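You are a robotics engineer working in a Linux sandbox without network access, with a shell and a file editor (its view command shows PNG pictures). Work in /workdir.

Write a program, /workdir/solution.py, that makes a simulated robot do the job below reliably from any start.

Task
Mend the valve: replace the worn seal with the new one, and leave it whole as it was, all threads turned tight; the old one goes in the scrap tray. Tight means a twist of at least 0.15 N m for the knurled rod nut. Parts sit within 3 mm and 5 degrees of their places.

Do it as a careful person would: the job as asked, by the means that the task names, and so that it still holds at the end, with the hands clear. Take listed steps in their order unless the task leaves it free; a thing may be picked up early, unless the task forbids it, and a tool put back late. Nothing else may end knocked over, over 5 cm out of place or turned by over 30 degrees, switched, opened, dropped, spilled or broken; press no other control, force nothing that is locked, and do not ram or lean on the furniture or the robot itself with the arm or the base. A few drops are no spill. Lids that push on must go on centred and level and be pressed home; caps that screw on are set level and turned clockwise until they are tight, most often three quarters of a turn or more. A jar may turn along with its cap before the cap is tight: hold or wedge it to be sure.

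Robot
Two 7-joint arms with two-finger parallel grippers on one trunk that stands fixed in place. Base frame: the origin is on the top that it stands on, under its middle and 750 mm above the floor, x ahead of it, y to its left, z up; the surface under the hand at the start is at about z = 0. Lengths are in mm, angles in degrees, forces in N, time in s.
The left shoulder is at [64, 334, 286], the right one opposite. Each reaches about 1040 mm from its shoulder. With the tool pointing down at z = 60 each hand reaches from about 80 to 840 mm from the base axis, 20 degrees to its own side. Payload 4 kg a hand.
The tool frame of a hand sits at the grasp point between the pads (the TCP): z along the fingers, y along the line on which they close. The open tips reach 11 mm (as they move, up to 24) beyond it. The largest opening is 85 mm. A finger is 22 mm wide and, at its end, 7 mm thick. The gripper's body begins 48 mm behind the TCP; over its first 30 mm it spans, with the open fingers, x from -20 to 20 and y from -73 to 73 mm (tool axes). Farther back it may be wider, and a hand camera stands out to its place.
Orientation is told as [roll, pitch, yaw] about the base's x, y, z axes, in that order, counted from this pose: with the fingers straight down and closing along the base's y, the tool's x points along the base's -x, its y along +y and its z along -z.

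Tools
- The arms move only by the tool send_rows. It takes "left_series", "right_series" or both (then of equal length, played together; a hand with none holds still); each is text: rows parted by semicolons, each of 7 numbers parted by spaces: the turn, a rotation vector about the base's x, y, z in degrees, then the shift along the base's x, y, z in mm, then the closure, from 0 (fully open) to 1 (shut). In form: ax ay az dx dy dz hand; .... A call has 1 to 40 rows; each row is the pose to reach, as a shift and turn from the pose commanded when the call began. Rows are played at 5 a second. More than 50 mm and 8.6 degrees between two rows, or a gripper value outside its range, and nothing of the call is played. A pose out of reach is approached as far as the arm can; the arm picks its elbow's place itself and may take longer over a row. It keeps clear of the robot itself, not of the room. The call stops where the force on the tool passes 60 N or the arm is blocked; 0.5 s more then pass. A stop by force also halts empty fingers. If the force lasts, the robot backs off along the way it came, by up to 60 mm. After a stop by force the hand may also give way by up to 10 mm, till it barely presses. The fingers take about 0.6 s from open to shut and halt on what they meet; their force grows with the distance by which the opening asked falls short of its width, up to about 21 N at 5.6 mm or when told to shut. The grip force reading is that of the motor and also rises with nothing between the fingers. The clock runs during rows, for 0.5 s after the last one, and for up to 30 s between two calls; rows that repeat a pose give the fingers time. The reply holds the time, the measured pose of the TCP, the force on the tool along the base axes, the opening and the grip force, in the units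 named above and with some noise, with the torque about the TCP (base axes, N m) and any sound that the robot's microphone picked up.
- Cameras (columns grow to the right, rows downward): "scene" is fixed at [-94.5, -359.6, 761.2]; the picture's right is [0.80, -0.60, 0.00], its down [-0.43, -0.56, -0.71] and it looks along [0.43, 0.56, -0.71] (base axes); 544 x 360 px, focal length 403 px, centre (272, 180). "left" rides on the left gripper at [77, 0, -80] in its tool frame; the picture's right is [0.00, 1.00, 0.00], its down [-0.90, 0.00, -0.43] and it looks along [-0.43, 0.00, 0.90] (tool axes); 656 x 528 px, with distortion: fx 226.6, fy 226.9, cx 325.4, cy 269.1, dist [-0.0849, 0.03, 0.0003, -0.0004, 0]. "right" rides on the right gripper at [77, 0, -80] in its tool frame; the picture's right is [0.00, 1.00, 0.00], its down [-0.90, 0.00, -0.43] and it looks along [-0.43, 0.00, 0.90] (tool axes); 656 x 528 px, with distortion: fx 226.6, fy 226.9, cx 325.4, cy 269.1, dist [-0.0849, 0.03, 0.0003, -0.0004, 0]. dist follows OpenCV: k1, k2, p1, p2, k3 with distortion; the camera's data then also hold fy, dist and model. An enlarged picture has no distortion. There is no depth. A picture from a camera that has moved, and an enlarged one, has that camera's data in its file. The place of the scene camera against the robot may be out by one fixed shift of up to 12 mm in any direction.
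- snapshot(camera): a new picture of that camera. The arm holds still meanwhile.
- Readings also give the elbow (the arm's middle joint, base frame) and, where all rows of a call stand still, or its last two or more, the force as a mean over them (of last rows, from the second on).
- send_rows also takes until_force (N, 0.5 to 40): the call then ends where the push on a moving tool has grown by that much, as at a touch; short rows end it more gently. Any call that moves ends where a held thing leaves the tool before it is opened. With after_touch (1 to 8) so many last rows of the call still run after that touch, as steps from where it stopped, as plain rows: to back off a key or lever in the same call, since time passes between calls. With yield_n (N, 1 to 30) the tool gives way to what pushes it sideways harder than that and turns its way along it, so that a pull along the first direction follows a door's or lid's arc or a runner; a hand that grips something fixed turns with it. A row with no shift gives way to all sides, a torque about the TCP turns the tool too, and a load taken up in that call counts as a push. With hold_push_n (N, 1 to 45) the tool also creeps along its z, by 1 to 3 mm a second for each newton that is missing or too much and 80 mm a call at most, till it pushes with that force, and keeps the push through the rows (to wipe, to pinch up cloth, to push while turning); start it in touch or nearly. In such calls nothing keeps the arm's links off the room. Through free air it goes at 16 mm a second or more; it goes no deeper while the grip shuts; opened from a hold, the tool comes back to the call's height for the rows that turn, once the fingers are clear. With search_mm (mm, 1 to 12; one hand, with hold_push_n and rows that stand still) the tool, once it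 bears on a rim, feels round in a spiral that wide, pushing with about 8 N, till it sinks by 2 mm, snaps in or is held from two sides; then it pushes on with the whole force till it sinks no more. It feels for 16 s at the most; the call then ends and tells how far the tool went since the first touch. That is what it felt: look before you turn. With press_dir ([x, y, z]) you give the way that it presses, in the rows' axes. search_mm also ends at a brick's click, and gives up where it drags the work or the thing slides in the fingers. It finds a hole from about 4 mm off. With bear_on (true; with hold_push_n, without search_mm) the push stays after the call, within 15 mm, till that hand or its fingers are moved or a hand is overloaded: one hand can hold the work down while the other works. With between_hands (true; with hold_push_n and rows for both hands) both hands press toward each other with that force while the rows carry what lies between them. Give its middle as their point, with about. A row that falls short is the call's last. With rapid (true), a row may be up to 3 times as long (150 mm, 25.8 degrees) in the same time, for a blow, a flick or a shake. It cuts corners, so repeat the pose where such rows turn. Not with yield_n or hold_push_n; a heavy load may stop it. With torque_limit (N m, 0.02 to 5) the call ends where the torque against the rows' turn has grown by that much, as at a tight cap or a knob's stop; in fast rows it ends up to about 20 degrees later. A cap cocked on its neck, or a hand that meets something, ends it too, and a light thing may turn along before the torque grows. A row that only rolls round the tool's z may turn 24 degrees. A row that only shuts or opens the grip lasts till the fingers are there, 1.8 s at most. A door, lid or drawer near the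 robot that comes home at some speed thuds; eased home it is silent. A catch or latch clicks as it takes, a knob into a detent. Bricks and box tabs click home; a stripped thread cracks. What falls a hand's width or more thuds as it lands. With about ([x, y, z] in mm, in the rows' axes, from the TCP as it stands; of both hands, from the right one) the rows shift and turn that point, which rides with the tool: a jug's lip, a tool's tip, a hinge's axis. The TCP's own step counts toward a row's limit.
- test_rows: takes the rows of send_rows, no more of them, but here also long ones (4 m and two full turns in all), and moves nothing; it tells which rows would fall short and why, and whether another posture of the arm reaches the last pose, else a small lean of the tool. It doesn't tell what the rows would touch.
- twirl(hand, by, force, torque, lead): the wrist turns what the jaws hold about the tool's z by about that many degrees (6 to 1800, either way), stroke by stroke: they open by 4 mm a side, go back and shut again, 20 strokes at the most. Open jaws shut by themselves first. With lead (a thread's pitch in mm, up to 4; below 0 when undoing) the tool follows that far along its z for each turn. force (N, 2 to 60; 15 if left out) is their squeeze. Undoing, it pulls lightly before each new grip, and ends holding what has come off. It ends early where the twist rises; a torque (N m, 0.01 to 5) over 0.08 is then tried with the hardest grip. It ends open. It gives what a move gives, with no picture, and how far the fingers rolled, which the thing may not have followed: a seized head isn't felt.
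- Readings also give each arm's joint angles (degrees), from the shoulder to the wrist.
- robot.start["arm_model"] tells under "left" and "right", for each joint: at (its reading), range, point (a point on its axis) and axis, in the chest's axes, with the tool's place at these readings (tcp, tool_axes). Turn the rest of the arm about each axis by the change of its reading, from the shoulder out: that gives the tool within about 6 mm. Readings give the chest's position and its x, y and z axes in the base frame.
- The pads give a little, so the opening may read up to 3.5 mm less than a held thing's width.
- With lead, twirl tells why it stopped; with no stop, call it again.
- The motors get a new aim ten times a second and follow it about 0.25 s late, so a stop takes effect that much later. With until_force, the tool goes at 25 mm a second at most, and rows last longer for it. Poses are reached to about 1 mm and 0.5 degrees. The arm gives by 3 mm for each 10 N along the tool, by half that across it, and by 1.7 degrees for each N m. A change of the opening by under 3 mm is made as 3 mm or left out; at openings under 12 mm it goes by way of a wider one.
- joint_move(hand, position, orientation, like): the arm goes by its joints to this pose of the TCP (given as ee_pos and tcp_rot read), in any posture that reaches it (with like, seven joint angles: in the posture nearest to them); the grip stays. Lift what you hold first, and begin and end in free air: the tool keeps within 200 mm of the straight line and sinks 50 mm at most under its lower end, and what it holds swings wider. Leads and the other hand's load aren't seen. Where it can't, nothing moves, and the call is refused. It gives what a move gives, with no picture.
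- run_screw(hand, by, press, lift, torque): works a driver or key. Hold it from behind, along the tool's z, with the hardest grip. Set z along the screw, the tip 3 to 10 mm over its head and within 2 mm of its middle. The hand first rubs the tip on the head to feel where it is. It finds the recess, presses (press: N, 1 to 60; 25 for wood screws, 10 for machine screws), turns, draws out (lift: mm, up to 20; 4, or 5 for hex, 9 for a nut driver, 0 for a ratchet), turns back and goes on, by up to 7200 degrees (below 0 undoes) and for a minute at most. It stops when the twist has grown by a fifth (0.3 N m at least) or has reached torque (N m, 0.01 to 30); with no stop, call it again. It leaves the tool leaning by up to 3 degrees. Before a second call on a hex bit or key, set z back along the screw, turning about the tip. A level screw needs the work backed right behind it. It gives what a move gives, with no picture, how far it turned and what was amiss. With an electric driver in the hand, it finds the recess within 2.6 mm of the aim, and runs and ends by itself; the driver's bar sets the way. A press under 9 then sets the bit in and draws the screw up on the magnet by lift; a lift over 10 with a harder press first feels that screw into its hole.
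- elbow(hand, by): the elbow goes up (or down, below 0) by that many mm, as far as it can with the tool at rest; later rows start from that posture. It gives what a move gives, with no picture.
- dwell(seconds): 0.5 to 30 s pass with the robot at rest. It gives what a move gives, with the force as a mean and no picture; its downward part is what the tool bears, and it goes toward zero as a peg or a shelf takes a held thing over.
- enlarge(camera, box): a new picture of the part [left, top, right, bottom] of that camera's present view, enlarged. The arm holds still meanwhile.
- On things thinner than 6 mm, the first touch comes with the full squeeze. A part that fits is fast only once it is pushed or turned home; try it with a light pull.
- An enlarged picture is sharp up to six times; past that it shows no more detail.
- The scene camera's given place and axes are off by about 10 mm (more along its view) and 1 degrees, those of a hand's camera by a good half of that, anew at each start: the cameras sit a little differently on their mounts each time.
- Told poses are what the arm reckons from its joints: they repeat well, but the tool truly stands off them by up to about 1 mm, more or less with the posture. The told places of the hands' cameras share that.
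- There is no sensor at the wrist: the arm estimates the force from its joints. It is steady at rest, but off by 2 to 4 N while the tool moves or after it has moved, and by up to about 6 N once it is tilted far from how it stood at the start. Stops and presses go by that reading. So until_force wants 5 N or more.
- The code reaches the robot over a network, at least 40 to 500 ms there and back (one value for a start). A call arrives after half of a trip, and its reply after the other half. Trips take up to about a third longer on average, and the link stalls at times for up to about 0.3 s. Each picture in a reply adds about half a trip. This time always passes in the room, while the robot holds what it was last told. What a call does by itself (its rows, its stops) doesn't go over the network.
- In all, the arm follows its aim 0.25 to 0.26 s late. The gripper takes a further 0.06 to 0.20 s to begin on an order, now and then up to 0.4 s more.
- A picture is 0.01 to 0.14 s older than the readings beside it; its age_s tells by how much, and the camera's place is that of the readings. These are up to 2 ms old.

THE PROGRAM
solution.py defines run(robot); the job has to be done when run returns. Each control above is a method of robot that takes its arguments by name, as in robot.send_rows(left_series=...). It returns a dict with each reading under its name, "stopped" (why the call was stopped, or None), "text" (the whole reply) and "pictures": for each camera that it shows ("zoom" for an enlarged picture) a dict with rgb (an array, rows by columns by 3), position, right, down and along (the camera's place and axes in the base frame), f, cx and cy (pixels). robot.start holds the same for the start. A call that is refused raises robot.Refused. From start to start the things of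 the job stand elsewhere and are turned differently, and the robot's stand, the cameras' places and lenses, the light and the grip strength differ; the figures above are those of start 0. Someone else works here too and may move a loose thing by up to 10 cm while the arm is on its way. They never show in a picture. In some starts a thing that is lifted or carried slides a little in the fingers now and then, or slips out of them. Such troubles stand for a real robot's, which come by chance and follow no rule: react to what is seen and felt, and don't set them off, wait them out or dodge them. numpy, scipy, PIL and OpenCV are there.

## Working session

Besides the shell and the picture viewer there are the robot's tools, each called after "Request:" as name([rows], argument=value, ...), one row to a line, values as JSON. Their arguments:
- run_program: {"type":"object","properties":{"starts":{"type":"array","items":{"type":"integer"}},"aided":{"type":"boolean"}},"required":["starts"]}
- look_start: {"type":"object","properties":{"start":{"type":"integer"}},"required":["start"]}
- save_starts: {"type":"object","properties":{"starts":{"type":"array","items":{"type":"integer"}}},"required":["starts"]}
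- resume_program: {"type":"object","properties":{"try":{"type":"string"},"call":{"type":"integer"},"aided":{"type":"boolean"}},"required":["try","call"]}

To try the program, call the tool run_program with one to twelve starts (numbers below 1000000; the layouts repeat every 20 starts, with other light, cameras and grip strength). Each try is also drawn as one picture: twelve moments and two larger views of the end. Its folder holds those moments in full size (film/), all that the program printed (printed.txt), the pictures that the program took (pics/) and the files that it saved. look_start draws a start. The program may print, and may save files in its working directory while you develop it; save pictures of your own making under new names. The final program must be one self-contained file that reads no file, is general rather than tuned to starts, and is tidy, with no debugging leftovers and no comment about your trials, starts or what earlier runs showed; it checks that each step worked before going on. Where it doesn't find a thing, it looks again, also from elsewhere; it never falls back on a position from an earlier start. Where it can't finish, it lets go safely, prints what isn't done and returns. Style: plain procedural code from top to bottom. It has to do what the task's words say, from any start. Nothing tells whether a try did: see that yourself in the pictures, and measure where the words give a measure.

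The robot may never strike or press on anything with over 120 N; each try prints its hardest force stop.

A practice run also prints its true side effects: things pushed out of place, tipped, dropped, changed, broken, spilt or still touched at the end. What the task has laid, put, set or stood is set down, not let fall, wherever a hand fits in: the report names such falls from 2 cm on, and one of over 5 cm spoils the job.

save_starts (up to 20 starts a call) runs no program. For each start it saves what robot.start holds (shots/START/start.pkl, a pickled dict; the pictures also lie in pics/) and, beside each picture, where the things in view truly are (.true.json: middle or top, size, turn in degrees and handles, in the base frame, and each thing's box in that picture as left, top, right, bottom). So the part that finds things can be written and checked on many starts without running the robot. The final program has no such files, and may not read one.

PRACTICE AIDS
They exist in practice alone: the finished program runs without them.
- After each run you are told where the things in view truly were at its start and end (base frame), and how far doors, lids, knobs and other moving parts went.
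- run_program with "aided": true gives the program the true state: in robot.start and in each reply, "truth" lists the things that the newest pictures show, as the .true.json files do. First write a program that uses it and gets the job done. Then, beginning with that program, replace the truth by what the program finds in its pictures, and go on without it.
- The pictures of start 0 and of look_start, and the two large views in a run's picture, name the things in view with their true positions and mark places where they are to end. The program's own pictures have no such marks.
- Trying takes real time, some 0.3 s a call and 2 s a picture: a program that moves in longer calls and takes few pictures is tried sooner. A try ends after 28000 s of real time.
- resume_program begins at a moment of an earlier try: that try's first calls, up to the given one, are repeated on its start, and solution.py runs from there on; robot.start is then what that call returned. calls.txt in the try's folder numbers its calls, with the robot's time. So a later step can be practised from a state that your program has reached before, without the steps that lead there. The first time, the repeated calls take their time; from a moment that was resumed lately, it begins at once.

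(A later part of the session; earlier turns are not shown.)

```bash
cd /workdir; cat src/a_head.py src/b_camera.py src/b_shapes.py src/c_fit.py src/d_things.py
```

```text
"""Mends the valve: takes it apart, scraps the worn seal, fits the new one and builds the valve up again.

Lengths are in mm and angles in degrees. A pose is a 4 x 4 matrix in the base frame. A hand's pose has z up and
its fingers closing along y; a thing's pose lies in the middle of its underside, with x along its length.
"""
import itertools
from types import SimpleNamespace

import cv2
import numpy as np
from scipy import ndimage
from scipy.optimize import least_squares
from scipy.spatial.transform import Rotation

X, Y, Z = np.eye(3)
HANDS = ("left", "right")
REACH = (255.0, 690.0)      # from the shoulder, with the fingers pointing down
TWIST = 120.0               # how far the wrist turns either way from its middle
HIGH = 400.0                # a hand at this height is above everything on the table
LOOK = 150.0                # height from which a thing is measured before it is gripped
ROD_TOP, NEEDLE_TOP = 100.0, 72.0
THREAD = 6.0                # how far a nut goes down its rod
LEAD = 2 * TWIST / 360      # how far it goes in one stroke, at a pitch of 1 mm
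TRAY_FLOOR = 4.0
NUT_OPENING = 31.0
NUT_SQUEEZE = 30.0          # N: the pads slip on a tight nut at about twice the twist that is asked for
CELL = 10.0                 # of the room's height map
AREA = (0.0, 780.0, -560.0, 560.0)

COLOURS = {                 # ranges of hue, saturation and brightness
    "mat": ((120, 188), (0.24, 0.6), (0.15, 9)),
    "white": ((0, 360), (0, 0.24), (0.55, 9)),
    "dark": ((0, 360), (0, 0.24), (0, 0.85)),
    "brass": ((34, 75), (0.45, 1), (0.2, 9)),
    "brown": ((8, 42), (0.35, 1), (0.2, 9)),
    "blue": ((195, 245), (0.5, 1), (0.2, 9)),
    "red": ((335, 372), (0.5, 1), (0.3, 9)),
}


class Mishap(Exception):
    """A step did not work."""


# ---------------------------------------------------------------- poses and cameras

def wrap(angle):
    return (angle + 180.0) % 360.0 - 180.0


def turn(axis, degrees):
    return Rotation.from_rotvec(np.asarray(axis, float) * degrees, degrees=True).as_matrix()


def frame(position, axes=np.eye(3)):
    pose = np.eye(4)
    pose[:3, :3], pose[:3, 3] = axes, position
    return pose


def upright(position, yaw):
    return frame(position, turn(Z, yaw))


def at_height(pose, z):
    return frame([*pose[:2, 3], z], pose[:3, :3])


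def carry_points(pose, points):
    return np.asarray(points, float) @ pose[:3, :3].T + pose[:3, 3]


def heading(pose):
    return np.degrees(np.arctan2(pose[1, 0], pose[0, 0]))


def make_view(picture, pose):
    """A picture with its lens, taken by a camera at that pose."""
    return {"pose": pose, "rgb": picture["rgb"], "dist": picture.get("dist"),
            "focal": np.array([picture["f"], picture.get("fy", picture["f"])]),
            "centre": np.array([picture["cx"], picture["cy"]]) - 0.5}


def project(view, points):
    """Pixel places of base-frame points; what is behind the camera lands far outside."""
    local = (np.asarray(points, float) - view["pose"][:3, 3]) @ view["pose"][:3, :3]
    ray = local[..., :2] / np.maximum(local[..., 2:], 1e-3)
    ray = np.where(local[..., 2:] > 1e-3, np.clip(ray, -30.0, 30.0), 30.0)
    if view["dist"] is not None:
        k1, k2, p1, p2, k3 = view["dist"]
        x, y = ray[..., 0], ray[..., 1]
        r2 = x * x + y * y
        gain = 1 + r2 * (k1 + r2 * (k2 + r2 * k3))
        ray = np.stack([x * gain + 2 * p1 * x * y + p2 * (r2 + 2 * x * x),
                        y * gain + p1 * (r2 + 2 * y * y) + 2 * p2 * x * y], -1)
    return ray * view["focal"] + view["centre"]


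def sample(image, pixels):
    """Values of an image at pixel places (rows by columns by 2), zero outside it."""
    return cv2.remap(image, pixels.astype(np.float32), None, cv2.INTER_LINEAR)


def pixels_per_mm(view, point):
    return view["focal"][0] / ((point - view["pose"][:3, 3]) @ view["pose"][:3, 2])


def coloured(view, colour, any_light=False):
    """1 where the picture has that colour, else 0. Brightness counts against the mat's."""
    hue, saturation, value = cv2.split(cv2.cvtColor(cv2.GaussianBlur(view["rgb"], (0, 0), 0.7) / np.float32(255),
                                                    cv2.COLOR_RGB2HSV))

    def tinted(hues, saturations, _):
        return ((hue - hues[0]) % 360 <= hues[1] - hues[0]) & (saturation >= saturations[0]) & (saturation <= saturations[1])

    mask, (dimmest, brightest) = tinted(*COLOURS[colour]), COLOURS[colour][2]
    if not any_light:
        value /= np.median(np.append(value[tinted(*COLOURS["mat"])], 0.5))
        mask &= (value >= dimmest) & (value <= brightest)
    return mask.astype(np.float32)
# ---------------------------------------------------------------- shapes
# A shape is a list of edge points: place, direction, a face normal that must look at the camera, and one that must not.

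def outline(length, width, corner):
    """Points about 1.5 mm apart round a rounded rectangle, with their outward normals."""
    angles = np.linspace(0, 2 * np.pi, 720, endpoint=False) + 1e-6
    normals = np.stack([np.cos(angles), np.sin(angles), 0 * angles], 1)
    points = np.sign(normals) * [length / 2 - corner, width / 2 - corner, 0] + corner * normals
    both = np.hstack([points, normals])[[*range(720), 0]]
    run = np.r_[0, np.cumsum(np.linalg.norm(np.diff(both[:, :3], axis=0), axis=1))]
    marks = np.linspace(0, run[-1], max(20, int(run[-1] / 1.5)), endpoint=False)
    both = np.stack([np.interp(marks, run, column) for column in both.T], 1)
    return both[:, :3], both[:, 3:]


def loop(length, width, corner, centre, up, out=0.0):
    """A level edge, seen from where the face with the normal up * z + out * outward is seen."""
    points, normals = outline(length, width, corner)
    return np.stack([points + centre, np.cross(Z, normals), up * Z + out * normals, 0 * normals], 1)


def ring(diameter, centre, up, out=0.0):
    return loop(diameter, diameter, diameter / 2, centre, up, out)


def flanks(diameter, low, high):
    """The two sides of an upright cylinder, as they show from anywhere."""
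    edges = []
    for angle, z, way in itertools.product(range(0, 360, 10), np.arange(low + 0.75, high, 1.5), (-5, 5)):
        edges.append([turn(Z, angle) @ [diameter / 2, 0, z], Z, turn(Z, angle + way) @ X, turn(Z, angle - way) @ X])
    return np.array(edges)


def moved(shape, shift):
    return shape + np.array([shift, [0, 0, 0], [0, 0, 0], [0, 0, 0]])
# ---------------------------------------------------------------- fitting shapes to the edges of a picture

def edge_field(view):
    """Edge strength (0 to 1) and direction of each pixel, as a vector of twice the edge normal's angle."""
    if "edges" not in view:
        light = np.log(cv2.GaussianBlur(view["rgb"].astype(np.float32), (0, 0), 1.1) + 25.0)
        gx, gy = cv2.Scharr(light, -1, 1, 0) / 32, cv2.Scharr(light, -1, 0, 1) / 32
        power = (gx * gx + gy * gy).sum(2)
        noise = np.sqrt(np.median(power))
        strength = np.sqrt(power)
        gain = (strength / (strength + 6 * noise + 0.01)) ** 2 / (power + 1e-9)
        view["edges"] = np.dstack([(gx * gx - gy * gy).sum(2) * gain, (2 * gx * gy).sum(2) * gain]).astype(np.float32)
    return view["edges"]


def seen_edges(view, shape, pose):
    """The shape's edge points that face the camera, and their normals in the picture."""
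    eye = carry_points(np.linalg.inv(pose), view["pose"][:3, 3]) - shape[:, 0]
    eye /= np.linalg.norm(eye, axis=1, keepdims=True)
    edges = shape[((eye * shape[:, 2]).sum(1) > 0) & ((eye * shape[:, 3]).sum(1) <= 0)]
    points = carry_points(pose, edges[:, 0])
    along = project(view, points + 0.1 * edges[:, 1] @ pose[:3, :3].T) - project(view, points)
    along /= np.linalg.norm(along, axis=1, keepdims=True) + 1e-9
    return points, along[:, ::-1] * [1, -1]


def edge_response(field, pixels, normals):
    doubled = np.stack([normals[:, 0] ** 2 - normals[:, 1] ** 2, 2 * normals[:, 0] * normals[:, 1]], -1)
    return (sample(field, pixels) * doubled).sum(-1)


def twisted(pose, axes, step):
    """The pose shifted along, and turned at its own origin about, the given axes."""
    return frame(pose[:3, 3] + axes @ step[:3], turn(axes @ step[3:], 1.0) @ pose[:3, :3])


def search_shape(view, shape, pose, axes, spans, grain):
    """The best pose on a grid that reaches spans (three in mm, three in degrees) each way from the given one."""
    field = cv2.GaussianBlur(edge_field(view), (0, 0), max(0.5, 0.55 * grain * pixels_per_mm(view, pose[:3, 3])))
    reach = np.linalg.norm(shape[:, 0] - shape[:, 0].mean(0), axis=1).mean()
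    steps = [grain] * 3 + [np.degrees(grain / reach)] * 3
    ticks = [np.linspace(-span, span, 2 * int(np.ceil(span / step)) + 1) for span, step in zip(spans, steps)]
    shifts = np.array(list(itertools.product(*ticks[:3])))
    best, best_score = pose, -np.inf
    for angles in itertools.product(*ticks[3:]):
        turned = twisted(pose, axes, np.array([0, 0, 0, *angles]))
        points, normals = seen_edges(view, shape, turned)
        every = max(1, len(points) // 200)
        pixels = project(view, points[::every] + (shifts @ axes.T)[:, None])
        scores = edge_response(field, pixels, normals[::every]).mean(1)
        if scores.max() > best_score:
            best_score = scores.max()
            best = frame(turned[:3, 3] + axes @ shifts[scores.argmax()], turned[:3, :3])
    return best


def refine_shape(view, shape, pose, axes, free, grain):
    """Draws the shape's edges onto the picture's. Gives the pose and the share of edges that found a match."""
    field, scale = edge_field(view), pixels_per_mm(view, pose[:3, 3])
    free = np.flatnonzero(free)
    for width in np.geomspace(max(0.6 * grain * scale, 1.0), 1.0, 18):
        points, normals = seen_edges(view, shape, pose)
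        pixels = project(view, points)
        offsets = np.linspace(-2.5, 2.5, 21) * width
        response = edge_response(field, pixels + offsets[:, None, None] * normals, normals).clip(0) ** 2
        weights = response * np.exp(-0.5 * (offsets[:, None] / width) ** 2)
        total = weights.sum(0)
        error = (weights * offsets[:, None]).sum(0) / (total + 1e-9)
        trust = np.sqrt(total / (total + 0.15))
        own = carry_points(np.linalg.inv(pose), points)
        slopes = np.array([((project(view, carry_points(twisted(pose, axes, 0.01 * np.eye(6)[k]), own)) - pixels)
                            * normals).sum(1) / 0.01 for k in free]).T * trust[:, None]
        step = np.zeros(6)
        step[free] = np.linalg.solve(slopes.T @ slopes + np.eye(len(free)), slopes.T @ (error * trust))
        pose = twisted(pose, axes, 1.4 * step)
    points, normals = seen_edges(view, shape, pose)
    offsets = np.linspace(-1, 1, 5)[:, None, None] * max(1.0, 0.2 * scale)
    response = edge_response(field, project(view, points) + offsets * normals, normals).max(0)
    return pose, float((response / 0.25).clip(0, 1).mean())


def fit_shape(view, shape, pose, spans, axes=np.eye(3), grain=1.2, free=None):
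    pose = search_shape(view, shape, pose, axes, spans, grain)
    return refine_shape(view, shape, pose, axes, spans if free is None else free, grain)
def hole(diameter, centre):
    return np.vstack([ring(diameter + 1.8, centre, 1), ring(diameter, centre - 0.9 * Z, 1, -1)])


def drum(diameter, low, high, chamfer):
    return np.vstack([ring(diameter - 2 * chamfer, high * Z, 1), ring(diameter, (high - chamfer) * Z, 1, 1),
                      flanks(diameter, low + chamfer, high - chamfer), ring(diameter, (low + chamfer) * Z, 0, 1)])


def block(height, bore):
    top = height * Z
    return np.vstack([loop(69, 43, 4, top, 1), loop(70, 44, 4.5, top - 0.5 * Z, 1, 1), loop(70, 44, 4.5, 0.5 * Z, 0, 1),
                      hole(bore, top), hole(6.5, top + 26 * X), hole(6.5, top - 26 * X)])


def thing(shape, colour, size, face, pinch=None, grasp=None, seat=None):
    """face: points that show its colour; pinch: its width in the fingers; grasp: the TCP's height over its
    underside; seat: its place in the valve."""
    return SimpleNamespace(shape=shape, colour=colour, size=np.array(size, float), face=face[:, 0], pinch=pinch,
                           grasp=grasp, seat=seat, round=size[0] == size[1])


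NUT = np.vstack([drum(21.8, 0, 14, 0.6), hole(6.3, 14 * Z)])
NUT_TOP = np.vstack([ring(20.6, 14 * Z, 1), hole(6.3, 14 * Z)])
SEAL = np.vstack([drum(28, 0, 14, 0.7), hole(5.2, 14 * Z)])
PISTON = np.vstack([drum(30, 0, 9, 0.9), drum(12, 9, 29, 0.9)])
VALVE = np.vstack([moved(NUT_TOP, [26, 0, 90]), moved(NUT_TOP, [-26, 0, 90]), ring(10.2, 90 * Z, 1),
                   loop(69.5, 43.5, 4, 90 * Z, 1)])
THINGS = {
    "valve": thing(VALVE, "dark", (124, 80, 104), loop(30, 32, 8, 90 * Z, 1)),
    "tray": thing(loop(128, 102, 2, 40 * Z, 1), "red", (128, 102, 40), loop(90, 64, 8, 40 * Z, 1)),
    "first nut": thing(NUT, "white", (22, 22, 14), ring(15, 14 * Z, 1), 22, 27, (26, 0, 90)),
    "second nut": thing(NUT, "white", (22, 22, 14), ring(15, 14 * Z, 1), 22, 27, (-26, 0, 90)),
    "cover": thing(block(16, 12.6), "dark", (70, 44, 16), loop(40, 32, 8, 16 * Z, 1), 44, 27, (0, 0, 74)),
    "piston": thing(PISTON, "brass", (30, 30, 29), ring(6, 29 * Z, 1), 12, 40, (0, 0, 61)),
    "barrel": thing(block(28, 30.5), "blue", (70, 44, 28), loop(40, 38, 8, 28 * Z, 1), 44, 32, (0, 0, 46)),
    "worn seal": thing(SEAL, "brown", (28, 28, 14), ring(18, 14 * Z, 1), 28, 30, (0, 0, 42)),
    "new seal": thing(SEAL, "white", (28, 28, 14), ring(18, 14 * Z, 1), 28, 30, (0, 0, 42)),
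}
```

```bash
cd /workdir; cat src/e_room.py src/f_arm.py src/g_find.py
```

```text
# ---------------------------------------------------------------- the room

def floor_points(spacing):
    xs, ys = np.arange(AREA[0], AREA[1] + 1, spacing), np.arange(AREA[2], AREA[3] + 1, spacing)
    return np.stack([*np.meshgrid(xs, ys, indexing="ij"), np.zeros((len(xs), len(ys)))], -1)


def covered(pose, length, width, margin=0.0):
    """The map's cells within margin of a rectangle."""
    outside = np.abs(carry_points(np.linalg.inv(upright(pose[:3, 3], heading(pose))), floor_points(CELL))[..., :2])
    return np.linalg.norm((outside - [length / 2, width / 2]).clip(0), axis=-1) <= margin


def map_room(job):
    """Heights of what stands on the table beside the job's own things: space is free where the mat shows through it."""
    floor, views = floor_points(CELL), survey_views(job)
    rooms = [cv2.distanceTransform(coloured(view, "mat").astype(np.uint8), cv2.DIST_L2, 3) for view in views]
    solid = floor[..., 0] > 20
    solid &= ~covered(np.eye(4), 0, 0, 110)
    for hand in HANDS:
        solid &= ~covered(frame([*job.shoulder[hand], 0]), 0, 0, 90)
    for name, pose in job.where.items():
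        solid &= ~covered(pose, *THINGS[name].size[:2], 15 + THINGS[name].size[2] / 4)
    job.room = np.zeros(solid.shape)
    for z in np.arange(12.0, 320.0, 14.0):
        for view, room in zip(views, rooms):
            depth = (floor + z * Z - view["pose"][:3, 3]) @ view["pose"][:3, 2]
            solid &= sample(room, project(view, floor + z * Z)) * depth / view["focal"][0] < 0.6 * CELL
        job.room[solid] = z + 14.0
        solid = ndimage.binary_dilation(solid, np.ones((3, 3)))
    if "valve" in job.where:
        away = np.linalg.norm(floor[..., :2] - job.where["valve"][:2, 3], axis=-1)
        job.room = np.minimum(job.room, 60 + 2 * (away - 110).clip(0))
    robot_parts = [(np.eye(4), 0, 0, 50, 100), (np.eye(4), 150, 56, 0, 135), (np.eye(4), 0, 0, 25, 700)]
    robot_parts += [(frame([*job.shoulder[hand], 0]), 0, 0, 55, 700) for hand in HANDS]
    for pose, length, width, margin, height in robot_parts:
        job.room = np.maximum(job.room, height * covered(pose, length, width, margin))


def heights(job, without=None, hollow=True):
    """The room's map with the job's things where they are now."""
    tops = job.room
    for name, pose in job.where.items():
        if name == "valve":
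            tops = np.maximum(tops, np.maximum(50 * covered(pose, 120, 76, 2), 104 * covered(pose, 74, 44, 2)))
        elif name == "tray":
            tops = np.maximum(tops, 40 * (covered(pose, 128, 102, 2) & ~(hollow & covered(pose, 116, 90))))
        elif name != without:
            tops = np.maximum(tops, (pose[2, 3] + THINGS[name].size[2]) * covered(pose, *THINGS[name].size[:2], 2))
    return tops


def slopes(tops):
    """The map with a steep slope round everything, so that room to the side counts like room above."""
    away = np.linalg.norm(np.mgrid[-6:7, -6:7], axis=0) * CELL
    return ndimage.grey_dilation(np.where(tops > 0, tops, -100.0), structure=-4 * (away - CELL).clip(0), mode="nearest")


def hand_points(opening, held=None):
    """Points on the underside of a hand: finger tips, fingers, knuckles, camera, wrist and what it holds."""
    boxes = [(-11, 11, opening / 2 + 7, -24), (-14, 14, opening / 2 + 22, 0), (-20, 20, 73, 25),
             (-105, -40, 25, 58), (-45, 45, 45, 80)]
    if held:
        length, width = THINGS[held].size[:2]
        boxes.append((-length / 2, length / 2, width / 2, -THINGS[held].grasp))
    return np.array([[x, y, z] for near, far, half, z in boxes
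                     for x in np.linspace(near, far, 6) for y in np.linspace(-half, half, 9)])


def clearance(ground, pose, points):
    placed = carry_points(pose, points)
    cells = (placed[:, :2] - [AREA[0], AREA[2]]) / CELL
    return (placed[:, 2] - ndimage.map_coordinates(ground, cells.T, order=1, mode="nearest")).min()


def likely_places(views, name, last=None):
    """Places where the pictures agree on a patch of the thing's colour and size with mat round it, likeliest first."""
    item, spacing = THINGS[name], 4.0
    floor = floor_points(spacing)
    shown, mat, seen = np.zeros((3, *floor.shape[:2]), np.float32)
    for view in views:
        pixels = project(view, floor + min(0.7 * item.size[2], 20.0) * Z)
        past_fingers = np.ones(view["rgb"].shape[:2], np.float32)
        past_fingers[int(1.12 * view["centre"][1]):] = 0
        shown += sample(past_fingers * coloured(view, item.colour), pixels)
        mat += sample(past_fingers * coloured(view, "mat"), pixels)
        seen += sample(past_fingers, pixels)
    radius = np.sqrt(item.size[0] * item.size[1]) / 2 / spacing
    core, whole, beside = (ndimage.gaussian_filter(layer / (seen + 0.3), width * radius, mode="constant")
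                           for layer, width in ((shown, 0.5), (shown, 1.8), (mat, 1.8)))
    score = (core - whole) * (beside + 0.1)
    peaks = (score == ndimage.maximum_filter(score, int(2 * radius) + 3)) & (score > 0.03)
    if last is not None:
        score /= 1 + (np.linalg.norm(floor[..., :2] - last[:2], axis=-1) / 150) ** 2
    return floor[peaks][np.argsort(-score[peaks])]
# ---------------------------------------------------------------- moving the hands

def ask(job, control, **arguments):
    try:
        reply = getattr(job.robot, control)(**arguments)
    except job.robot.Refused as refusal:
        raise Mishap(f"{control} was refused: {refusal}")
    job.now.update(reply)
    return reply


def measured(job, hand):
    return frame(job.now[hand + "_ee_pos"], Rotation.from_euler("xyz", job.now[hand + "_tcp_rot"], True).as_matrix())


def polar(job, hand, point):
    """Distance from the shoulder, and the hand's yaw there when its wrist is in the middle of its range."""
    x, y = point[:2] - job.shoulder[hand]
    return np.hypot(x, y), 180.0 + np.degrees(np.arctan2(y, x))


def twist_of(job, hand, pose):
    return wrap(heading(pose) - polar(job, hand, pose[:3, 3])[1])


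def hand_pose(job, hand, point, twist=0.0):
    return upright(point, polar(job, hand, np.asarray(point))[1] + twist)


def reaches(job, hand, point, margin=0.0):
    return REACH[0] + margin <= polar(job, hand, point)[0] <= REACH[1] - margin


def within_reach(job, hand, point):
    distance = polar(job, hand, point)[0]
    near = np.clip(distance, REACH[0] + 20, REACH[1] - 60) / distance
    return np.r_[job.shoulder[hand] + near * (point[:2] - job.shoulder[hand]), point[2]]


def play(job, hand, poses, **options):
    """Sends poses as rows and keeps track of the pose that the arm is aiming at. Tells whether it was stopped."""
    start, rows, spin = job.aim[hand], [], np.zeros(3)
    for pose in poses:
        before, spin = spin, Rotation.from_matrix(pose[:3, :3] @ start[:3, :3].T).as_rotvec(degrees=True)
        if spin @ before < -90 ** 2:
            spin *= 1 - 360 / np.linalg.norm(spin)
        rows.append(" ".join(f"{v:.3f}" for v in (*spin, *(pose[:3, 3] - start[:3, 3]), 1 - job.opening[hand] / 85)))
    reply = ask(job, "send_rows", **{hand + "_series": "; ".join(rows)}, **options)
    if "on the row's line" in reply["text"] and "until_force" in options:
        job.aim[hand] = at_height(poses[-1], measured(job, hand)[2, 3])
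    elif reply["stopped"] or "hold_push_n" in options or "out of reach" in reply["text"]:
        job.aim[hand] = measured(job, hand)
    else:
        job.aim[hand] = poses[-1]
    if "out of reach" in reply["text"]:
        raise Mishap(f"the {hand} hand fell short of its goal")
    if reply["stopped"] and ("left the tool" in reply["stopped"] or not options):
        raise Mishap(f"the {hand} hand stopped: {reply['stopped']}")
    return bool(reply["stopped"])


def set_jaws(job, hand, opening):
    job.opening[hand] = opening
    play(job, hand, [job.aim[hand]] * 3)


def route(job, hand, start, goal):
    """Poses from start to goal, along an arc round the shoulder and with the wrist within its range."""
    ends = []
    for pose in (start, goal):
        lean = Rotation.from_matrix(turn(Z, -heading(pose)) @ pose[:3, :3]).as_rotvec(degrees=True)
        ends.append(np.r_[polar(job, hand, pose[:3, 3]), pose[2, 3], twist_of(job, hand, pose), lean])
    change = ends[1] - ends[0]
    length = np.linalg.norm([change[0], np.radians(change[1]) * max(ends[0][0], ends[1][0]), change[2]])
    count = int(max(length / 35, (abs(change[1] + change[3]) + np.linalg.norm(change[4:])) / 8)) + 1
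    poses = []
    for distance, yaw, z, twist, *lean in np.linspace(ends[0], ends[1], count + 1)[1:]:
        position = np.r_[job.shoulder[hand], z] - distance * turn(Z, yaw) @ X
        poses.append(frame(position, turn(Z, yaw + twist) @ turn(lean, 1.0)))
    return poses


def glide(job, hand, goal):
    """Moves through free air. What the arm then reads corrects the tracked aim, a little or, if far off, wholly."""
    poses = route(job, hand, job.aim[hand], goal) + [goal]
    for first in range(0, len(poses), 40):
        play(job, hand, poses[first:first + 40])
    error = measured(job, hand)[:3, 3] - goal[:3, 3]
    spin = Rotation.from_matrix(measured(job, hand)[:3, :3] @ goal[:3, :3].T).as_rotvec(degrees=True)
    job.aim[hand] = twisted(goal, np.eye(3), np.r_[error, spin] * np.where(np.abs(np.r_[error, spin]) > 1.2, 1.0, 0.25))


def feel_to(job, hand, z, force, step):
    """Goes straight up or down to a height, or until it touches. Tells whether it touched."""
    start = job.aim[hand]
    count = min(39, int(abs(z - start[2, 3]) / step) + 1)
    levels = [*np.linspace(start[2, 3], z, count + 1)[1:], z]
    return play(job, hand, [at_height(start, level) for level in levels], until_force=force)


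def free_level(job, hand, start, goal, ground):
    """The lowest height at which the hand and its load pass from above start to above goal."""
    points = hand_points(job.opening[hand], job.held)
    way = [at_height(start, 0)] + route(job, hand, at_height(start, 0), at_height(goal, 0))
    return min(HIGH, 15 - min(clearance(ground, pose, points) for pose in way))


def travel(job, hand, goal):
    """Rises as far as the way needs, goes across and comes down at the goal, while the other hand stands aside."""
    for other in HANDS:
        if other != hand:
            stand_aside(job, other)
    start, ground = job.aim[hand], slopes(heights(job))
    level = max(start[2, 3], goal[2, 3], free_level(job, hand, start, goal, ground))
    if level > start[2, 3] + 3:
        glide(job, hand, at_height(start, level))
    glide(job, hand, at_height(goal, level))
    low = min(level, max(goal[2, 3], free_level(job, hand, goal, goal, ground)))
    if level > low + 0.1:
        glide(job, hand, at_height(goal, low))
    if low > goal[2, 3] + 0.1 and feel_to(job, hand, goal[2, 3], 10, 5):
        raise Mishap(f"something is in the way of the {hand} hand")


def straighten(job, hand, point):
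    """Goes up and then, by its joints, to a point high over the table, with the elbow up and the wrist in its middle."""
    glide(job, hand, at_height(job.aim[hand], HIGH))
    goal = hand_pose(job, hand, np.r_[point, HIGH])
    bearing = polar(job, hand, goal[:3, 3])[1] - 180
    ask(job, "joint_move", hand=hand, position=goal[:3, 3].tolist(), orientation=[0, 0, float(heading(goal))],
        like=[float(bearing if hand == "right" else -bearing), 10, 0, 100, 0, 70, 0])
    job.aim[hand] = goal


def stand_aside(job, hand):
    aside = job.shoulder[hand] + [310, np.copysign(170, job.shoulder[hand][1])]
    if np.linalg.norm(job.aim[hand][:3, 3] - [*aside, HIGH]) > 10:
        straighten(job, hand, aside)
# ---------------------------------------------------------------- finding things

def survey_views(job):
    return [make_view(picture, pose @ job.mount[hand]) for hand, pose, picture in job.survey]


def survey(job):
    """Pictures of the whole table from high above, by both hands."""
    job.survey = []
    for hand in sorted(HANDS, key=lambda hand: hand == job.main):
        side = np.sign(job.shoulder[hand][1])
        for x, y in ((480, 330), (520, 40), (300, 60), (170, -40)):
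            travel(job, hand, hand_pose(job, hand, [x, side * y, HIGH]))
            job.survey.append((hand, measured(job, hand), ask(job, "snapshot", camera=hand)["pictures"][hand]))


def close_up(job, hand, centre, radius):
    """An enlarged picture of what lies within radius of a point."""
    view = make_view(job.robot.start["pictures"][hand], measured(job, hand) @ job.mount[hand])
    size = np.array(view["rgb"].shape[1::-1])
    half = size * np.clip(radius * pixels_per_mm(view, centre) / size[1], 1 / 12, 1 / 2)
    middle = np.clip(project(view, centre), half, size - half)
    box = np.r_[middle - half, middle + half].round().astype(int).tolist()
    return make_view(ask(job, "enlarge", camera=hand, box=box)["pictures"]["zoom"], view["pose"])


def look(job, hand, name, pose, spans, axes=np.eye(3), grain=1.2, hidden=False):
    """The thing's pose if a close-up shows it within spans of the given pose, else None. In the valve or in the
    fingers it is partly hidden, and cannot be mistaken for something else."""
    item = THINGS[name]
    middle = item.shape[:, 0].mean(0)
    radius = np.linalg.norm(item.shape[:, 0] - middle, axis=1).max() + max(spans[:3]) + 4
    view = close_up(job, hand, carry_points(pose, middle), radius)
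    pose, quality = fit_shape(view, item.shape, pose, spans, axes, grain)
    face = project(view, carry_points(pose, item.face))[None]
    if quality > 0.45 if hidden else quality > 0.7 and sample(coloured(view, item.colour, True), face).mean() > 0.4:
        return pose
    return None


def hand_for(job, point):
    """The main hand if it reaches the point, else the other."""
    return max(HANDS, key=lambda hand: (reaches(job, hand, point), hand == job.main))


def examine(job, name, place):
    """Looks from high above whether the thing is at about that place."""
    hand = hand_for(job, place)
    travel(job, hand, hand_pose(job, hand, within_reach(job, hand, np.r_[place[:2], HIGH])))
    span = 15 + THINGS[name].size[0] / 4
    spans = [span, span, 0 if hand in job.calibrated else 8, 0, 0, 0 if THINGS[name].round else 90]
    pose = look(job, hand, name, frame([*place[:2], 0]), spans, grain=span / 15)
    return None if pose is None else at_height(pose, 0)


def views_round(job, place):
    """Pictures of a place from high above, from three sides."""
    hand, views = hand_for(job, place), []
    for twist in (-90, 0, 90):
        travel(job, hand, hand_pose(job, hand, within_reach(job, hand, np.r_[place[:2], HIGH]), twist))
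        picture = ask(job, "snapshot", camera=hand)["pictures"][hand]
        views.append(make_view(picture, measured(job, hand) @ job.mount[hand]))
    return views


def find(job, name, last=None):
    """Finds a thing on the table: near its last place or by the survey at hand, and then by new surveys."""
    for attempt in range(3):
        if attempt:
            survey(job)
        views = survey_views(job) if attempt or last is None else views_round(job, last)
        places = [place for place in likely_places(views, name, last)
                  if np.linalg.norm(place) > 70 and any(reaches(job, hand, place, -30) for hand in HANDS)
                  and all(np.linalg.norm(place[:2] - job.shoulder[hand]) > 60 for hand in HANDS)
                  and all(np.linalg.norm(place[:2] - pose[:2, 3]) > 15 for other, pose in job.where.items() if other != "tray")]
        for place in places[:4 + 3 * attempt]:
            pose = examine(job, name, place)
            if pose is not None:
                job.where[name] = pose
                if attempt or last is None:
                    map_room(job)
                return
    raise Mishap(f"the {name} is not to be found")


def calibrate(job, hand):
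    """Looks at the valve from all round. Only one mount of the camera and one valve pose agree with all the views."""
    valve, nuts = job.where["valve"], [[26, 0, 104], [-26, 0, 104]]
    sights = []
    for offset, twist in (((0, 60, 260), 0), ((0, -60, 260), 0), ((50, 0, 260), -90), ((0, 0, 146), -TWIST),
                          ((0, 0, 146), -40), ((0, 0, 146), 40), ((0, 0, 146), TWIST), ((0, 0, 260), 90)):
        point = carry_points(hand_pose(job, hand, valve[:3, 3], twist), offset)
        travel(job, hand, hand_pose(job, hand, within_reach(job, hand, point), twist))
        view = close_up(job, hand, carry_points(valve, 100 * Z), 55)
        pose, quality = fit_shape(view, VALVE, valve, [20, 20, 14, 0, 0, 2], grain=1.8)
        if quality > 0.7:
            sights.append((view, project(view, carry_points(pose, nuts))))

    def misfit(guess):
        points, change = carry_points(upright([*guess[6:8], 0], guess[8]), nuts), frame(guess[:3], turn(guess[3:6], 1.0))
        errors = [(project(dict(view, pose=view["pose"] @ change), points) - pixels) / pixels_per_mm(view, points[0])
                  for view, pixels in sights]
        return np.r_[np.ravel(errors) / 0.2, guess[:3] / 5, guess[3:6] / 0.6]

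    if len(sights) >= 6:
        result = least_squares(misfit, np.r_[np.zeros(6), valve[:2, 3], heading(valve)], loss="soft_l1")
        if np.median(np.abs(result.fun)) < 1.5:
            job.mount[hand] = job.mount[hand] @ frame(result.x[:3], turn(result.x[3:6], 1.0))
            job.where["valve"] = upright([*result.x[6:8], 0], result.x[8])
            job.calibrated.add(hand)
            return
    raise Mishap(f"the {hand} camera's views of the valve don't agree")
```

```bash
cd /workdir; cat src/h_handle.py src/i_run.py
```

```text
# ---------------------------------------------------------------- handling parts

def seat_of(job, name):
    return job.where["valve"] @ frame(THINGS[name].seat)


def lose(job, name, place, why):
    """Notes that a thing has to be looked for, and breaks off the step."""
    job.where.pop(name, None)
    job.inside.discard(name)
    job.lost[name] = place
    raise Mishap(f"the {name} {why}")


def hand_at(job, hand, name, pose, opening, turns):
    """The hand's pose at a thing, turned against it by one of turns: where it has room and its wrist is at ease.
    After a mishap it comes from another side if it can."""
    ground, points = slopes(heights(job, without=name)), hand_points(opening)
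    poses = [upright(pose[:3, 3] + THINGS[name].grasp * Z, heading(pose) + angle) for angle in turns]
    poses = [pose for pose in poses if abs(twist_of(job, hand, pose)) <= TWIST + 10]
    liked = (0, 50, -50)[job.tries % 3] if len(poses) > 2 else 0
    return max(poses, key=lambda pose: min(clearance(ground, pose, points), 25) - abs(twist_of(job, hand, pose) - liked) / 30)


def holds(job, hand, name):
    return abs(job.now[hand + "_gripper_width"] - THINGS[name].pinch) < 3.5


def in_fingers(job, hand, name, grip):
    """How a part sits in the fingers, measured from how it should."""
    pose = measured(job, hand)
    spans = [0, 2, 8, 0, 0, 0] if THINGS[name].round else [6, 2, 8, 0, 6, 2]
    seen = look(job, hand, name, pose @ grip, spans, pose[:3, :3], hidden=True)
    if seen is None:
        raise Mishap(f"the {name} does not sit right in the fingers")
    return np.linalg.inv(pose) @ seen


def take_hold(job, hand, name, pose):
    job.held, job.holder, job.grip = name, hand, np.linalg.inv(measured(job, hand)) @ pose
    job.where.pop(name, None)
    job.inside.discard(name)
    job.grip = in_fingers(job, hand, name, job.grip)


def pick(job, hand, name):
    """Measures a part on the table from above, then goes down and grips it."""
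    item, pose = THINGS[name], job.where[name]
    set_jaws(job, hand, item.pinch + 16)
    grasp = hand_at(job, hand, name, pose, job.opening[hand], range(0, 360, 15 if item.round else 180))
    travel(job, hand, at_height(grasp, LOOK))
    seen = look(job, hand, name, pose, [6, 6, 0, 0, 0, 0 if item.round else 6])
    if seen is None:
        lose(job, name, pose[:3, 3], "is not where it was")
    job.where[name] = seen
    grasp = upright(seen[:3, 3] + item.grasp * Z, heading(grasp) + heading(seen) - heading(pose))
    travel(job, hand, at_height(grasp, 70))
    if feel_to(job, hand, grasp[2, 3], 8, 5):
        lose(job, name, seen[:3, 3], "has something in the way of the fingers")
    set_jaws(job, hand, 0)
    if not holds(job, hand, name):
        lose(job, name, seen[:3, 3], "is not between the fingers")
    take_hold(job, hand, name, seen)


def let_go(job, hand):
    """Opens the fingers round the part and draws them up."""
    name, job.held = job.held, None
    set_jaws(job, hand, THINGS[name].pinch + 10)
    glide(job, hand, at_height(job.aim[hand], LOOK))


def set_down(job, hand, goal):
    """Carries the held part to a pose of the hand, and lowers it until it stands."""
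    name, floor = job.held, goal[2, 3] - THINGS[job.held].grasp
    travel(job, hand, at_height(goal, goal[2, 3] + 48))
    touched = feel_to(job, hand, goal[2, 3] + 14, 8, 5) or feel_to(job, hand, goal[2, 3] - 6, 6, 1.5)
    if not touched or measured(job, hand)[2, 3] > goal[2, 3] + 11:
        job.room = np.maximum(job.room, 40 * covered(goal, 0, 0, 40))
        raise Mishap(f"the {name} found no level footing")
    pose = measured(job, hand) @ job.grip
    job.where[name] = upright([*pose[:2, 3], floor], heading(pose))
    let_go(job, hand)


def park(job, hand, hands):
    """Sets the held part down on a free patch of the mat, near the valve and in reach of those hands."""
    item, tops, start = THINGS[job.held], heights(job, hollow=False), job.aim[hand]
    ground, points = slopes(tops), hand_points(item.pinch + 16)
    room = ndimage.distance_transform_edt(tops == 0) * CELL
    places = floor_points(CELL)[room > item.size[0] / 2 + 35]
    places = [place for place in places[np.argsort(np.linalg.norm(places - job.where["valve"][:3, 3], axis=1))]
              if all(reaches(job, each, place, 20) for each in hands)]
    low = max(free_level(job, hand, start, start, ground) + 5, 170)
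    for margin, ceiling in ((25, low), (10, HIGH)):
        for place, twist in itertools.product(places[:400], (0, -30, 30, -60, 60, -90, 90)):
            goal = hand_pose(job, hand, place + item.grasp * Z, twist)
            if clearance(ground, goal, points) > margin and free_level(job, hand, start, goal, ground) <= ceiling:
                return set_down(job, hand, goal)
    raise Mishap(f"there is no free place for the {job.held}")


def fetch(job, hand, name):
    """Picks a part up from the table; the other hand passes it over first if it lies out of reach."""
    if not reaches(job, hand, job.where[name][:3, 3]):
        helper = hand_for(job, job.where[name][:3, 3])
        pick(job, helper, name)
        park(job, helper, HANDS)
    pick(job, hand, name)


# ---------------------------------------------------------------- working on the valve

def over_seat(job, name):
    """The main hand's pose at a part in the valve: its fingers stay clear of the rods."""
    return hand_at(job, job.main, name, seat_of(job, name), 0, (0, 180))


def height_in_valve(job, name, about, span):
    """How far above its seat a part sits."""
    seat = seat_of(job, name)
    seen = look(job, job.main, name, at_height(seat, seat[2, 3] + about), [0, 0, span, 0, 0, 0], grain=0.8, hidden=True)
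    if seen is None and job.held:
        raise Mishap(f"the {name} is not in line with its place")
    if seen is None:
        lose(job, name, seat[:3, 3], "does not show in its place")
    return seen[2, 3] - seat[2, 3]


def reach_in(job, name, pose):
    """Comes down round a part in the valve with open fingers. Gives the part's height over its seat."""
    hand, item = job.main, THINGS[name]
    travel(job, hand, at_height(pose, LOOK))
    height = height_in_valve(job, name, 3, 6)
    if feel_to(job, hand, item.seat[2] + max(height, 0) + item.grasp, 8, 5):
        lose(job, name, pose[:3, 3], "has something in the way of the fingers")
    return height


def grip_in_valve(job, name, opening=0.0):
    set_jaws(job, job.main, opening)
    if not holds(job, job.main, name):
        lose(job, name, seat_of(job, name)[:3, 3], "is not between the fingers")


def draw_off(job, name):
    """Grips a part in the valve and draws it up off the rods."""
    hand, item, seat = job.main, THINGS[name], seat_of(job, name)
    set_jaws(job, hand, item.pinch + 16)
    height = reach_in(job, name, over_seat(job, name))
    grip_in_valve(job, name)
    take_hold(job, hand, name, at_height(seat, seat[2, 3] + height))
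    if feel_to(job, hand, ROD_TOP + 19 + item.grasp, 40, 4):
        raise Mishap(f"the {name} sticks")


def lower_into(job, name, goal, rest):
    """Threads the held part onto the rods, the needle or the bore, down to rest above its seat."""
    hand, item = job.main, THINGS[name]
    goal = frame(goal[:3, 3] - goal[:3, :3] @ (job.grip[:3, 3] * [1, 1, 0]), goal[:3, :3])
    travel(job, hand, at_height(goal, ROD_TOP + 19 + item.grasp))
    grip = in_fingers(job, hand, name, job.grip)
    if np.linalg.norm((grip - job.grip)[:3, 3]) > 0.9 or np.linalg.norm((grip - job.grip)[:3, 2]) > np.radians(1.5):
        raise Mishap(f"the {name} has slid in the fingers")
    level = item.seat[2] + rest + item.grasp
    glide(job, hand, at_height(goal, item.grasp + 8 + (ROD_TOP if name != "new seal" else NEEDLE_TOP)))
    for searching in (False, True):
        if searching:
            play(job, hand, [job.aim[hand]] * 5, hold_push_n=10, search_mm=4)
        else:
            feel_to(job, hand, level - 4, 12, 1.5)
        higher = measured(job, hand)[2, 3] - level
        if higher < 1.3 or higher < 12 and height_in_valve(job, name, rest + higher / 2, higher / 2 + 1) < rest + 1.3:
            return
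    raise Mishap(f"the {name} does not go on")


def insert(job, name):
    fetch(job, job.main, name)
    goal = over_seat(job, name)
    if not THINGS[name].round:
        goal = upright(goal[:3, 3], heading(goal) - wrap(2 * heading(job.grip)) / 2)
    lower_into(job, name, goal, 0)
    job.inside.add(name)
    let_go(job, job.main)


def stroke(job, name, way, rise=0.0, **options):
    """Turns the main hand through its whole range about a nut's rod, anticlockwise (way 1) or clockwise (-1)."""
    start, centre = job.aim[job.main], seat_of(job, name)[:3, 3]
    poses = [upright(centre + rise * share * Z, 2 * TWIST * way * share) @ frame(-centre) @ start
             for share in [*np.linspace(0, 1, 21), 1]]
    play(job, job.main, poses, **options)


def unscrew(job, name):
    """Turns a nut off, stroke by stroke, until a light pull lifts it."""
    hand, seat = job.main, seat_of(job, name)
    set_jaws(job, hand, NUT_OPENING)
    height = reach_in(job, name, hand_pose(job, hand, seat[:3, 3], -TWIST))
    for _ in range(int(THREAD / LEAD) + 6):
        grip_in_valve(job, name)
        stroke(job, name, 1, LEAD)
        height = height_in_valve(job, name, height + LEAD, 2)
        if height > THREAD - 0.8:
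            start, pull = job.aim[hand], job.now[hand + "_wrist_force"][2]
            play(job, hand, [at_height(start, start[2, 3] + 3.5)] * 3)
            if job.now[hand + "_wrist_force"][2] > pull - 4.5:
                return take_hold(job, hand, name, at_height(seat, seat[2, 3] + height + 3.5))
            play(job, hand, [start])
        set_jaws(job, hand, NUT_OPENING)
        stroke(job, name, -1)
    raise Mishap(f"the {name} does not come off")


def start_nut(job, name):
    """Sets a nut on its rod and turns it in under a light push."""
    fetch(job, job.main, name)
    lower_into(job, name, hand_pose(job, job.main, seat_of(job, name)[:3, 3], TWIST), THREAD)
    stroke(job, name, -1, -LEAD, hold_push_n=6)
    job.held = None
    job.inside.add(name)
    set_jaws(job, job.main, NUT_OPENING)
    glide(job, job.main, at_height(job.aim[job.main], LOOK))


def tighten(job, name):
    """Turns a nut down until it is on the cover and has stood still while the pads slipped round it."""
    hand, item, seat = job.main, THINGS[name], seat_of(job, name)
    set_jaws(job, hand, NUT_OPENING)
    levels = [reach_in(job, name, hand_pose(job, hand, seat[:3, 3], TWIST))]
    grip_in_valve(job, name)
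    strength = job.now[hand + "_grip_force"]
    squeeze = item.pinch - 5.6 * NUT_SQUEEZE / strength if strength > NUT_SQUEEZE + 3 else 0.0
    for _ in range(int(THREAD / LEAD) + 8):
        grip_in_valve(job, name, squeeze)
        if job.now[hand + "_grip_force"] < min(strength, NUT_SQUEEZE) - 6:
            grip_in_valve(job, name)
        stroke(job, name, -1, -np.clip(levels[-1], 0, LEAD))
        levels.append(height_in_valve(job, name, levels[-1], 2))
        set_jaws(job, hand, NUT_OPENING)
        if len(levels) > 3 and levels[-3] - levels[-1] < 0.6 * LEAD:
            if levels[-1] < 1.2:
                return glide(job, hand, at_height(job.aim[hand], LOOK))
            if levels[-4] - levels[-1] < 0.6 * LEAD:
                break
        stroke(job, name, 1, seat[2, 3] + max(levels[-1], 0) + item.grasp - job.aim[hand][2, 3])
    raise Mishap(f"the {name} does not go down its thread")
# ---------------------------------------------------------------- the job

APART = ("first nut", "second nut", "cover", "piston", "barrel", "worn seal")
TOGETHER = ("new seal", "barrel", "piston", "cover", "first nut", "second nut")


def begin(robot):
    job = SimpleNamespace(robot=robot, now=dict(robot.start), main="left", held=None, holder=None, grip=None,
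                          where={}, lost={}, inside=set(APART), tries=0, survey=[], aim={}, opening={}, mount={}, shoulder={}, calibrated=set())
    for hand in HANDS:
        picture = robot.start["pictures"][hand]
        axes = Rotation.from_matrix(np.array([picture["right"], picture["down"], picture["along"]]).T).as_matrix()
        job.aim[hand], job.opening[hand] = measured(job, hand), 85
        job.mount[hand] = np.linalg.inv(job.aim[hand]) @ frame(picture["position"], axes)
        job.shoulder[hand] = np.add(robot.start["arm_model"][hand]["point"][0], robot.start["chest position"])[:2]
    job.room = np.zeros(floor_points(CELL).shape[:2])
    return job


def get_ready(job, _):
    """Finds the valve, the tray and the new seal, chooses the hand that does the work and calibrates the cameras."""
    job.where.clear()
    for hand in HANDS:
        glide(job, hand, at_height(job.aim[hand], HIGH))
    for hand in HANDS:
        stand_aside(job, hand)
    survey(job)
    for name in ("valve", "tray", "new seal"):
        find(job, name)
    valve, tray, seal = (job.where[name][:3, 3] for name in ("valve", "tray", "new seal"))
    job.main = max(HANDS, key=lambda hand: (reaches(job, hand, valve, 30), reaches(job, hand, tray, 15),
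                                            reaches(job, hand, seal, 15), polar(job, hand, valve)[0]))
    for hand in sorted(HANDS, key=lambda hand: hand == job.main):
        calibrate(job, hand)
    for name in ("tray", "new seal"):
        place = job.where.pop(name)[:3, 3]
        pose = examine(job, name, place)
        if pose is None:
            find(job, name, place)
        else:
            job.where[name] = pose
    map_room(job)


def take_off(job, name):
    if name in job.inside:
        (unscrew if name.endswith("nut") else draw_off)(job, name)
        park(job, job.main, [job.main])


def scrap(job, name):
    """Sets the worn seal down in the tray, with whichever hand reaches it."""
    tray = job.where["tray"]
    hand = hand_for(job, tray[:3, 3])
    if name in job.inside:
        draw_off(job, name)
        if hand != job.main:
            park(job, job.main, HANDS)
    if not job.held:
        fetch(job, hand, name)
    travel(job, hand, at_height(hand_at(job, hand, name, tray, 0, (90, 270)), LOOK))
    seen = look(job, hand, "tray", tray, [15, 15, 0, 0, 0, 9], grain=2)
    if seen is None:
        lose(job, "tray", tray[:3, 3], "is not where it was")
    job.where["tray"] = seen
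    set_down(job, hand, hand_at(job, hand, name, at_height(seen, TRAY_FLOOR), 0, (90, 270)))
    place = job.where.pop(name)
    if look(job, hand, "tray", seen, [15, 15, 0, 0, 0, 9], grain=2) is None:
        job.lost[name] = place[:3, 3]
        lose(job, "tray", seen[:3, 3], "is not where it was")
    if look(job, hand, name, place, [15, 15, 0, 0, 0, 0], hidden=True) is None:
        lose(job, name, place[:3, 3], "does not show in the tray")


def put_on(job, name):
    if name in job.inside:
        travel(job, job.main, at_height(over_seat(job, name), LOOK))
        if height_in_valve(job, name, 3, 6) > 1.5:
            take_off(job, name)
    if name.endswith("nut"):
        if name not in job.inside:
            start_nut(job, name)
        tighten(job, name)
    elif name not in job.inside:
        insert(job, name)
    height = height_in_valve(job, name, 0, 6)
    if abs(height) > 1.5:
        raise Mishap(f"the {name} sits {height:.1f} mm off its seat")


def free_hands(job):
    """Sets down what is still held, and takes both hands up and aside."""
    hand = job.holder
    if job.held and not holds(job, hand, job.held):
        job.lost[job.held], job.held = measured(job, hand)[:3, 3], None
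    if job.held:
        if feel_to(job, hand, max(job.aim[hand][2, 3], ROD_TOP + 19 + THINGS[job.held].grasp), 25, 4):
            job.lost[job.held], job.held = measured(job, hand)[:3, 3], None
        else:
            park(job, hand, [hand])
    for hand in HANDS:
        if job.aim[hand][2, 3] < LOOK - 10:
            set_jaws(job, hand, min(85, job.now[hand + "_gripper_width"] + 8))
        glide(job, hand, at_height(job.aim[hand], HIGH))
    for hand in HANDS:
        stand_aside(job, hand)


def recover(job):
    """Frees the hands after a mishap and finds again whatever is not where it should be."""
    free_hands(job)
    for name, last in list(job.lost.items()):
        if THINGS[name].seat and np.linalg.norm(last[:2] - seat_of(job, name)[:2, 3]) < 15:
            seat = seat_of(job, name)
            travel(job, job.main, at_height(over_seat(job, name), LOOK))
            if look(job, job.main, name, at_height(seat, seat[2, 3] + 3), [0, 0, 6, 0, 0, 0], hidden=True) is not None:
                job.inside.add(name)
        if name not in job.inside:
            find(job, name, last)
        del job.lost[name]


def attempt(job, step, name):
    """Does a step, and again after each mishap. Tells whether it is done."""
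    for job.tries in range(7):
        try:
            if job.tries:
                recover(job)
            step(job, name)
            return True
        except Mishap as mishap:
            print(f"Mishap: {mishap}.")
    return False


def run(robot):
    job = begin(robot)
    steps = [(get_ready, "things")] + [(take_off, name) for name in APART[:-1]] + [(scrap, APART[-1])]
    steps += [(put_on, name) for name in TOGETHER]
    while steps and attempt(job, *steps[0]):
        steps.pop(0)
    try:
        free_hands(job)
    except Mishap as mishap:
        print(f"The hands are not clear: {mishap}.")
    if steps:
        print("Not done: " + "; ".join(f"{step.__name__.replace('_', ' ')} the {name}" for step, name in steps) + ".")
    else:
        print("The valve is mended, its nuts are tight and the worn seal is in the scrap tray.")
```

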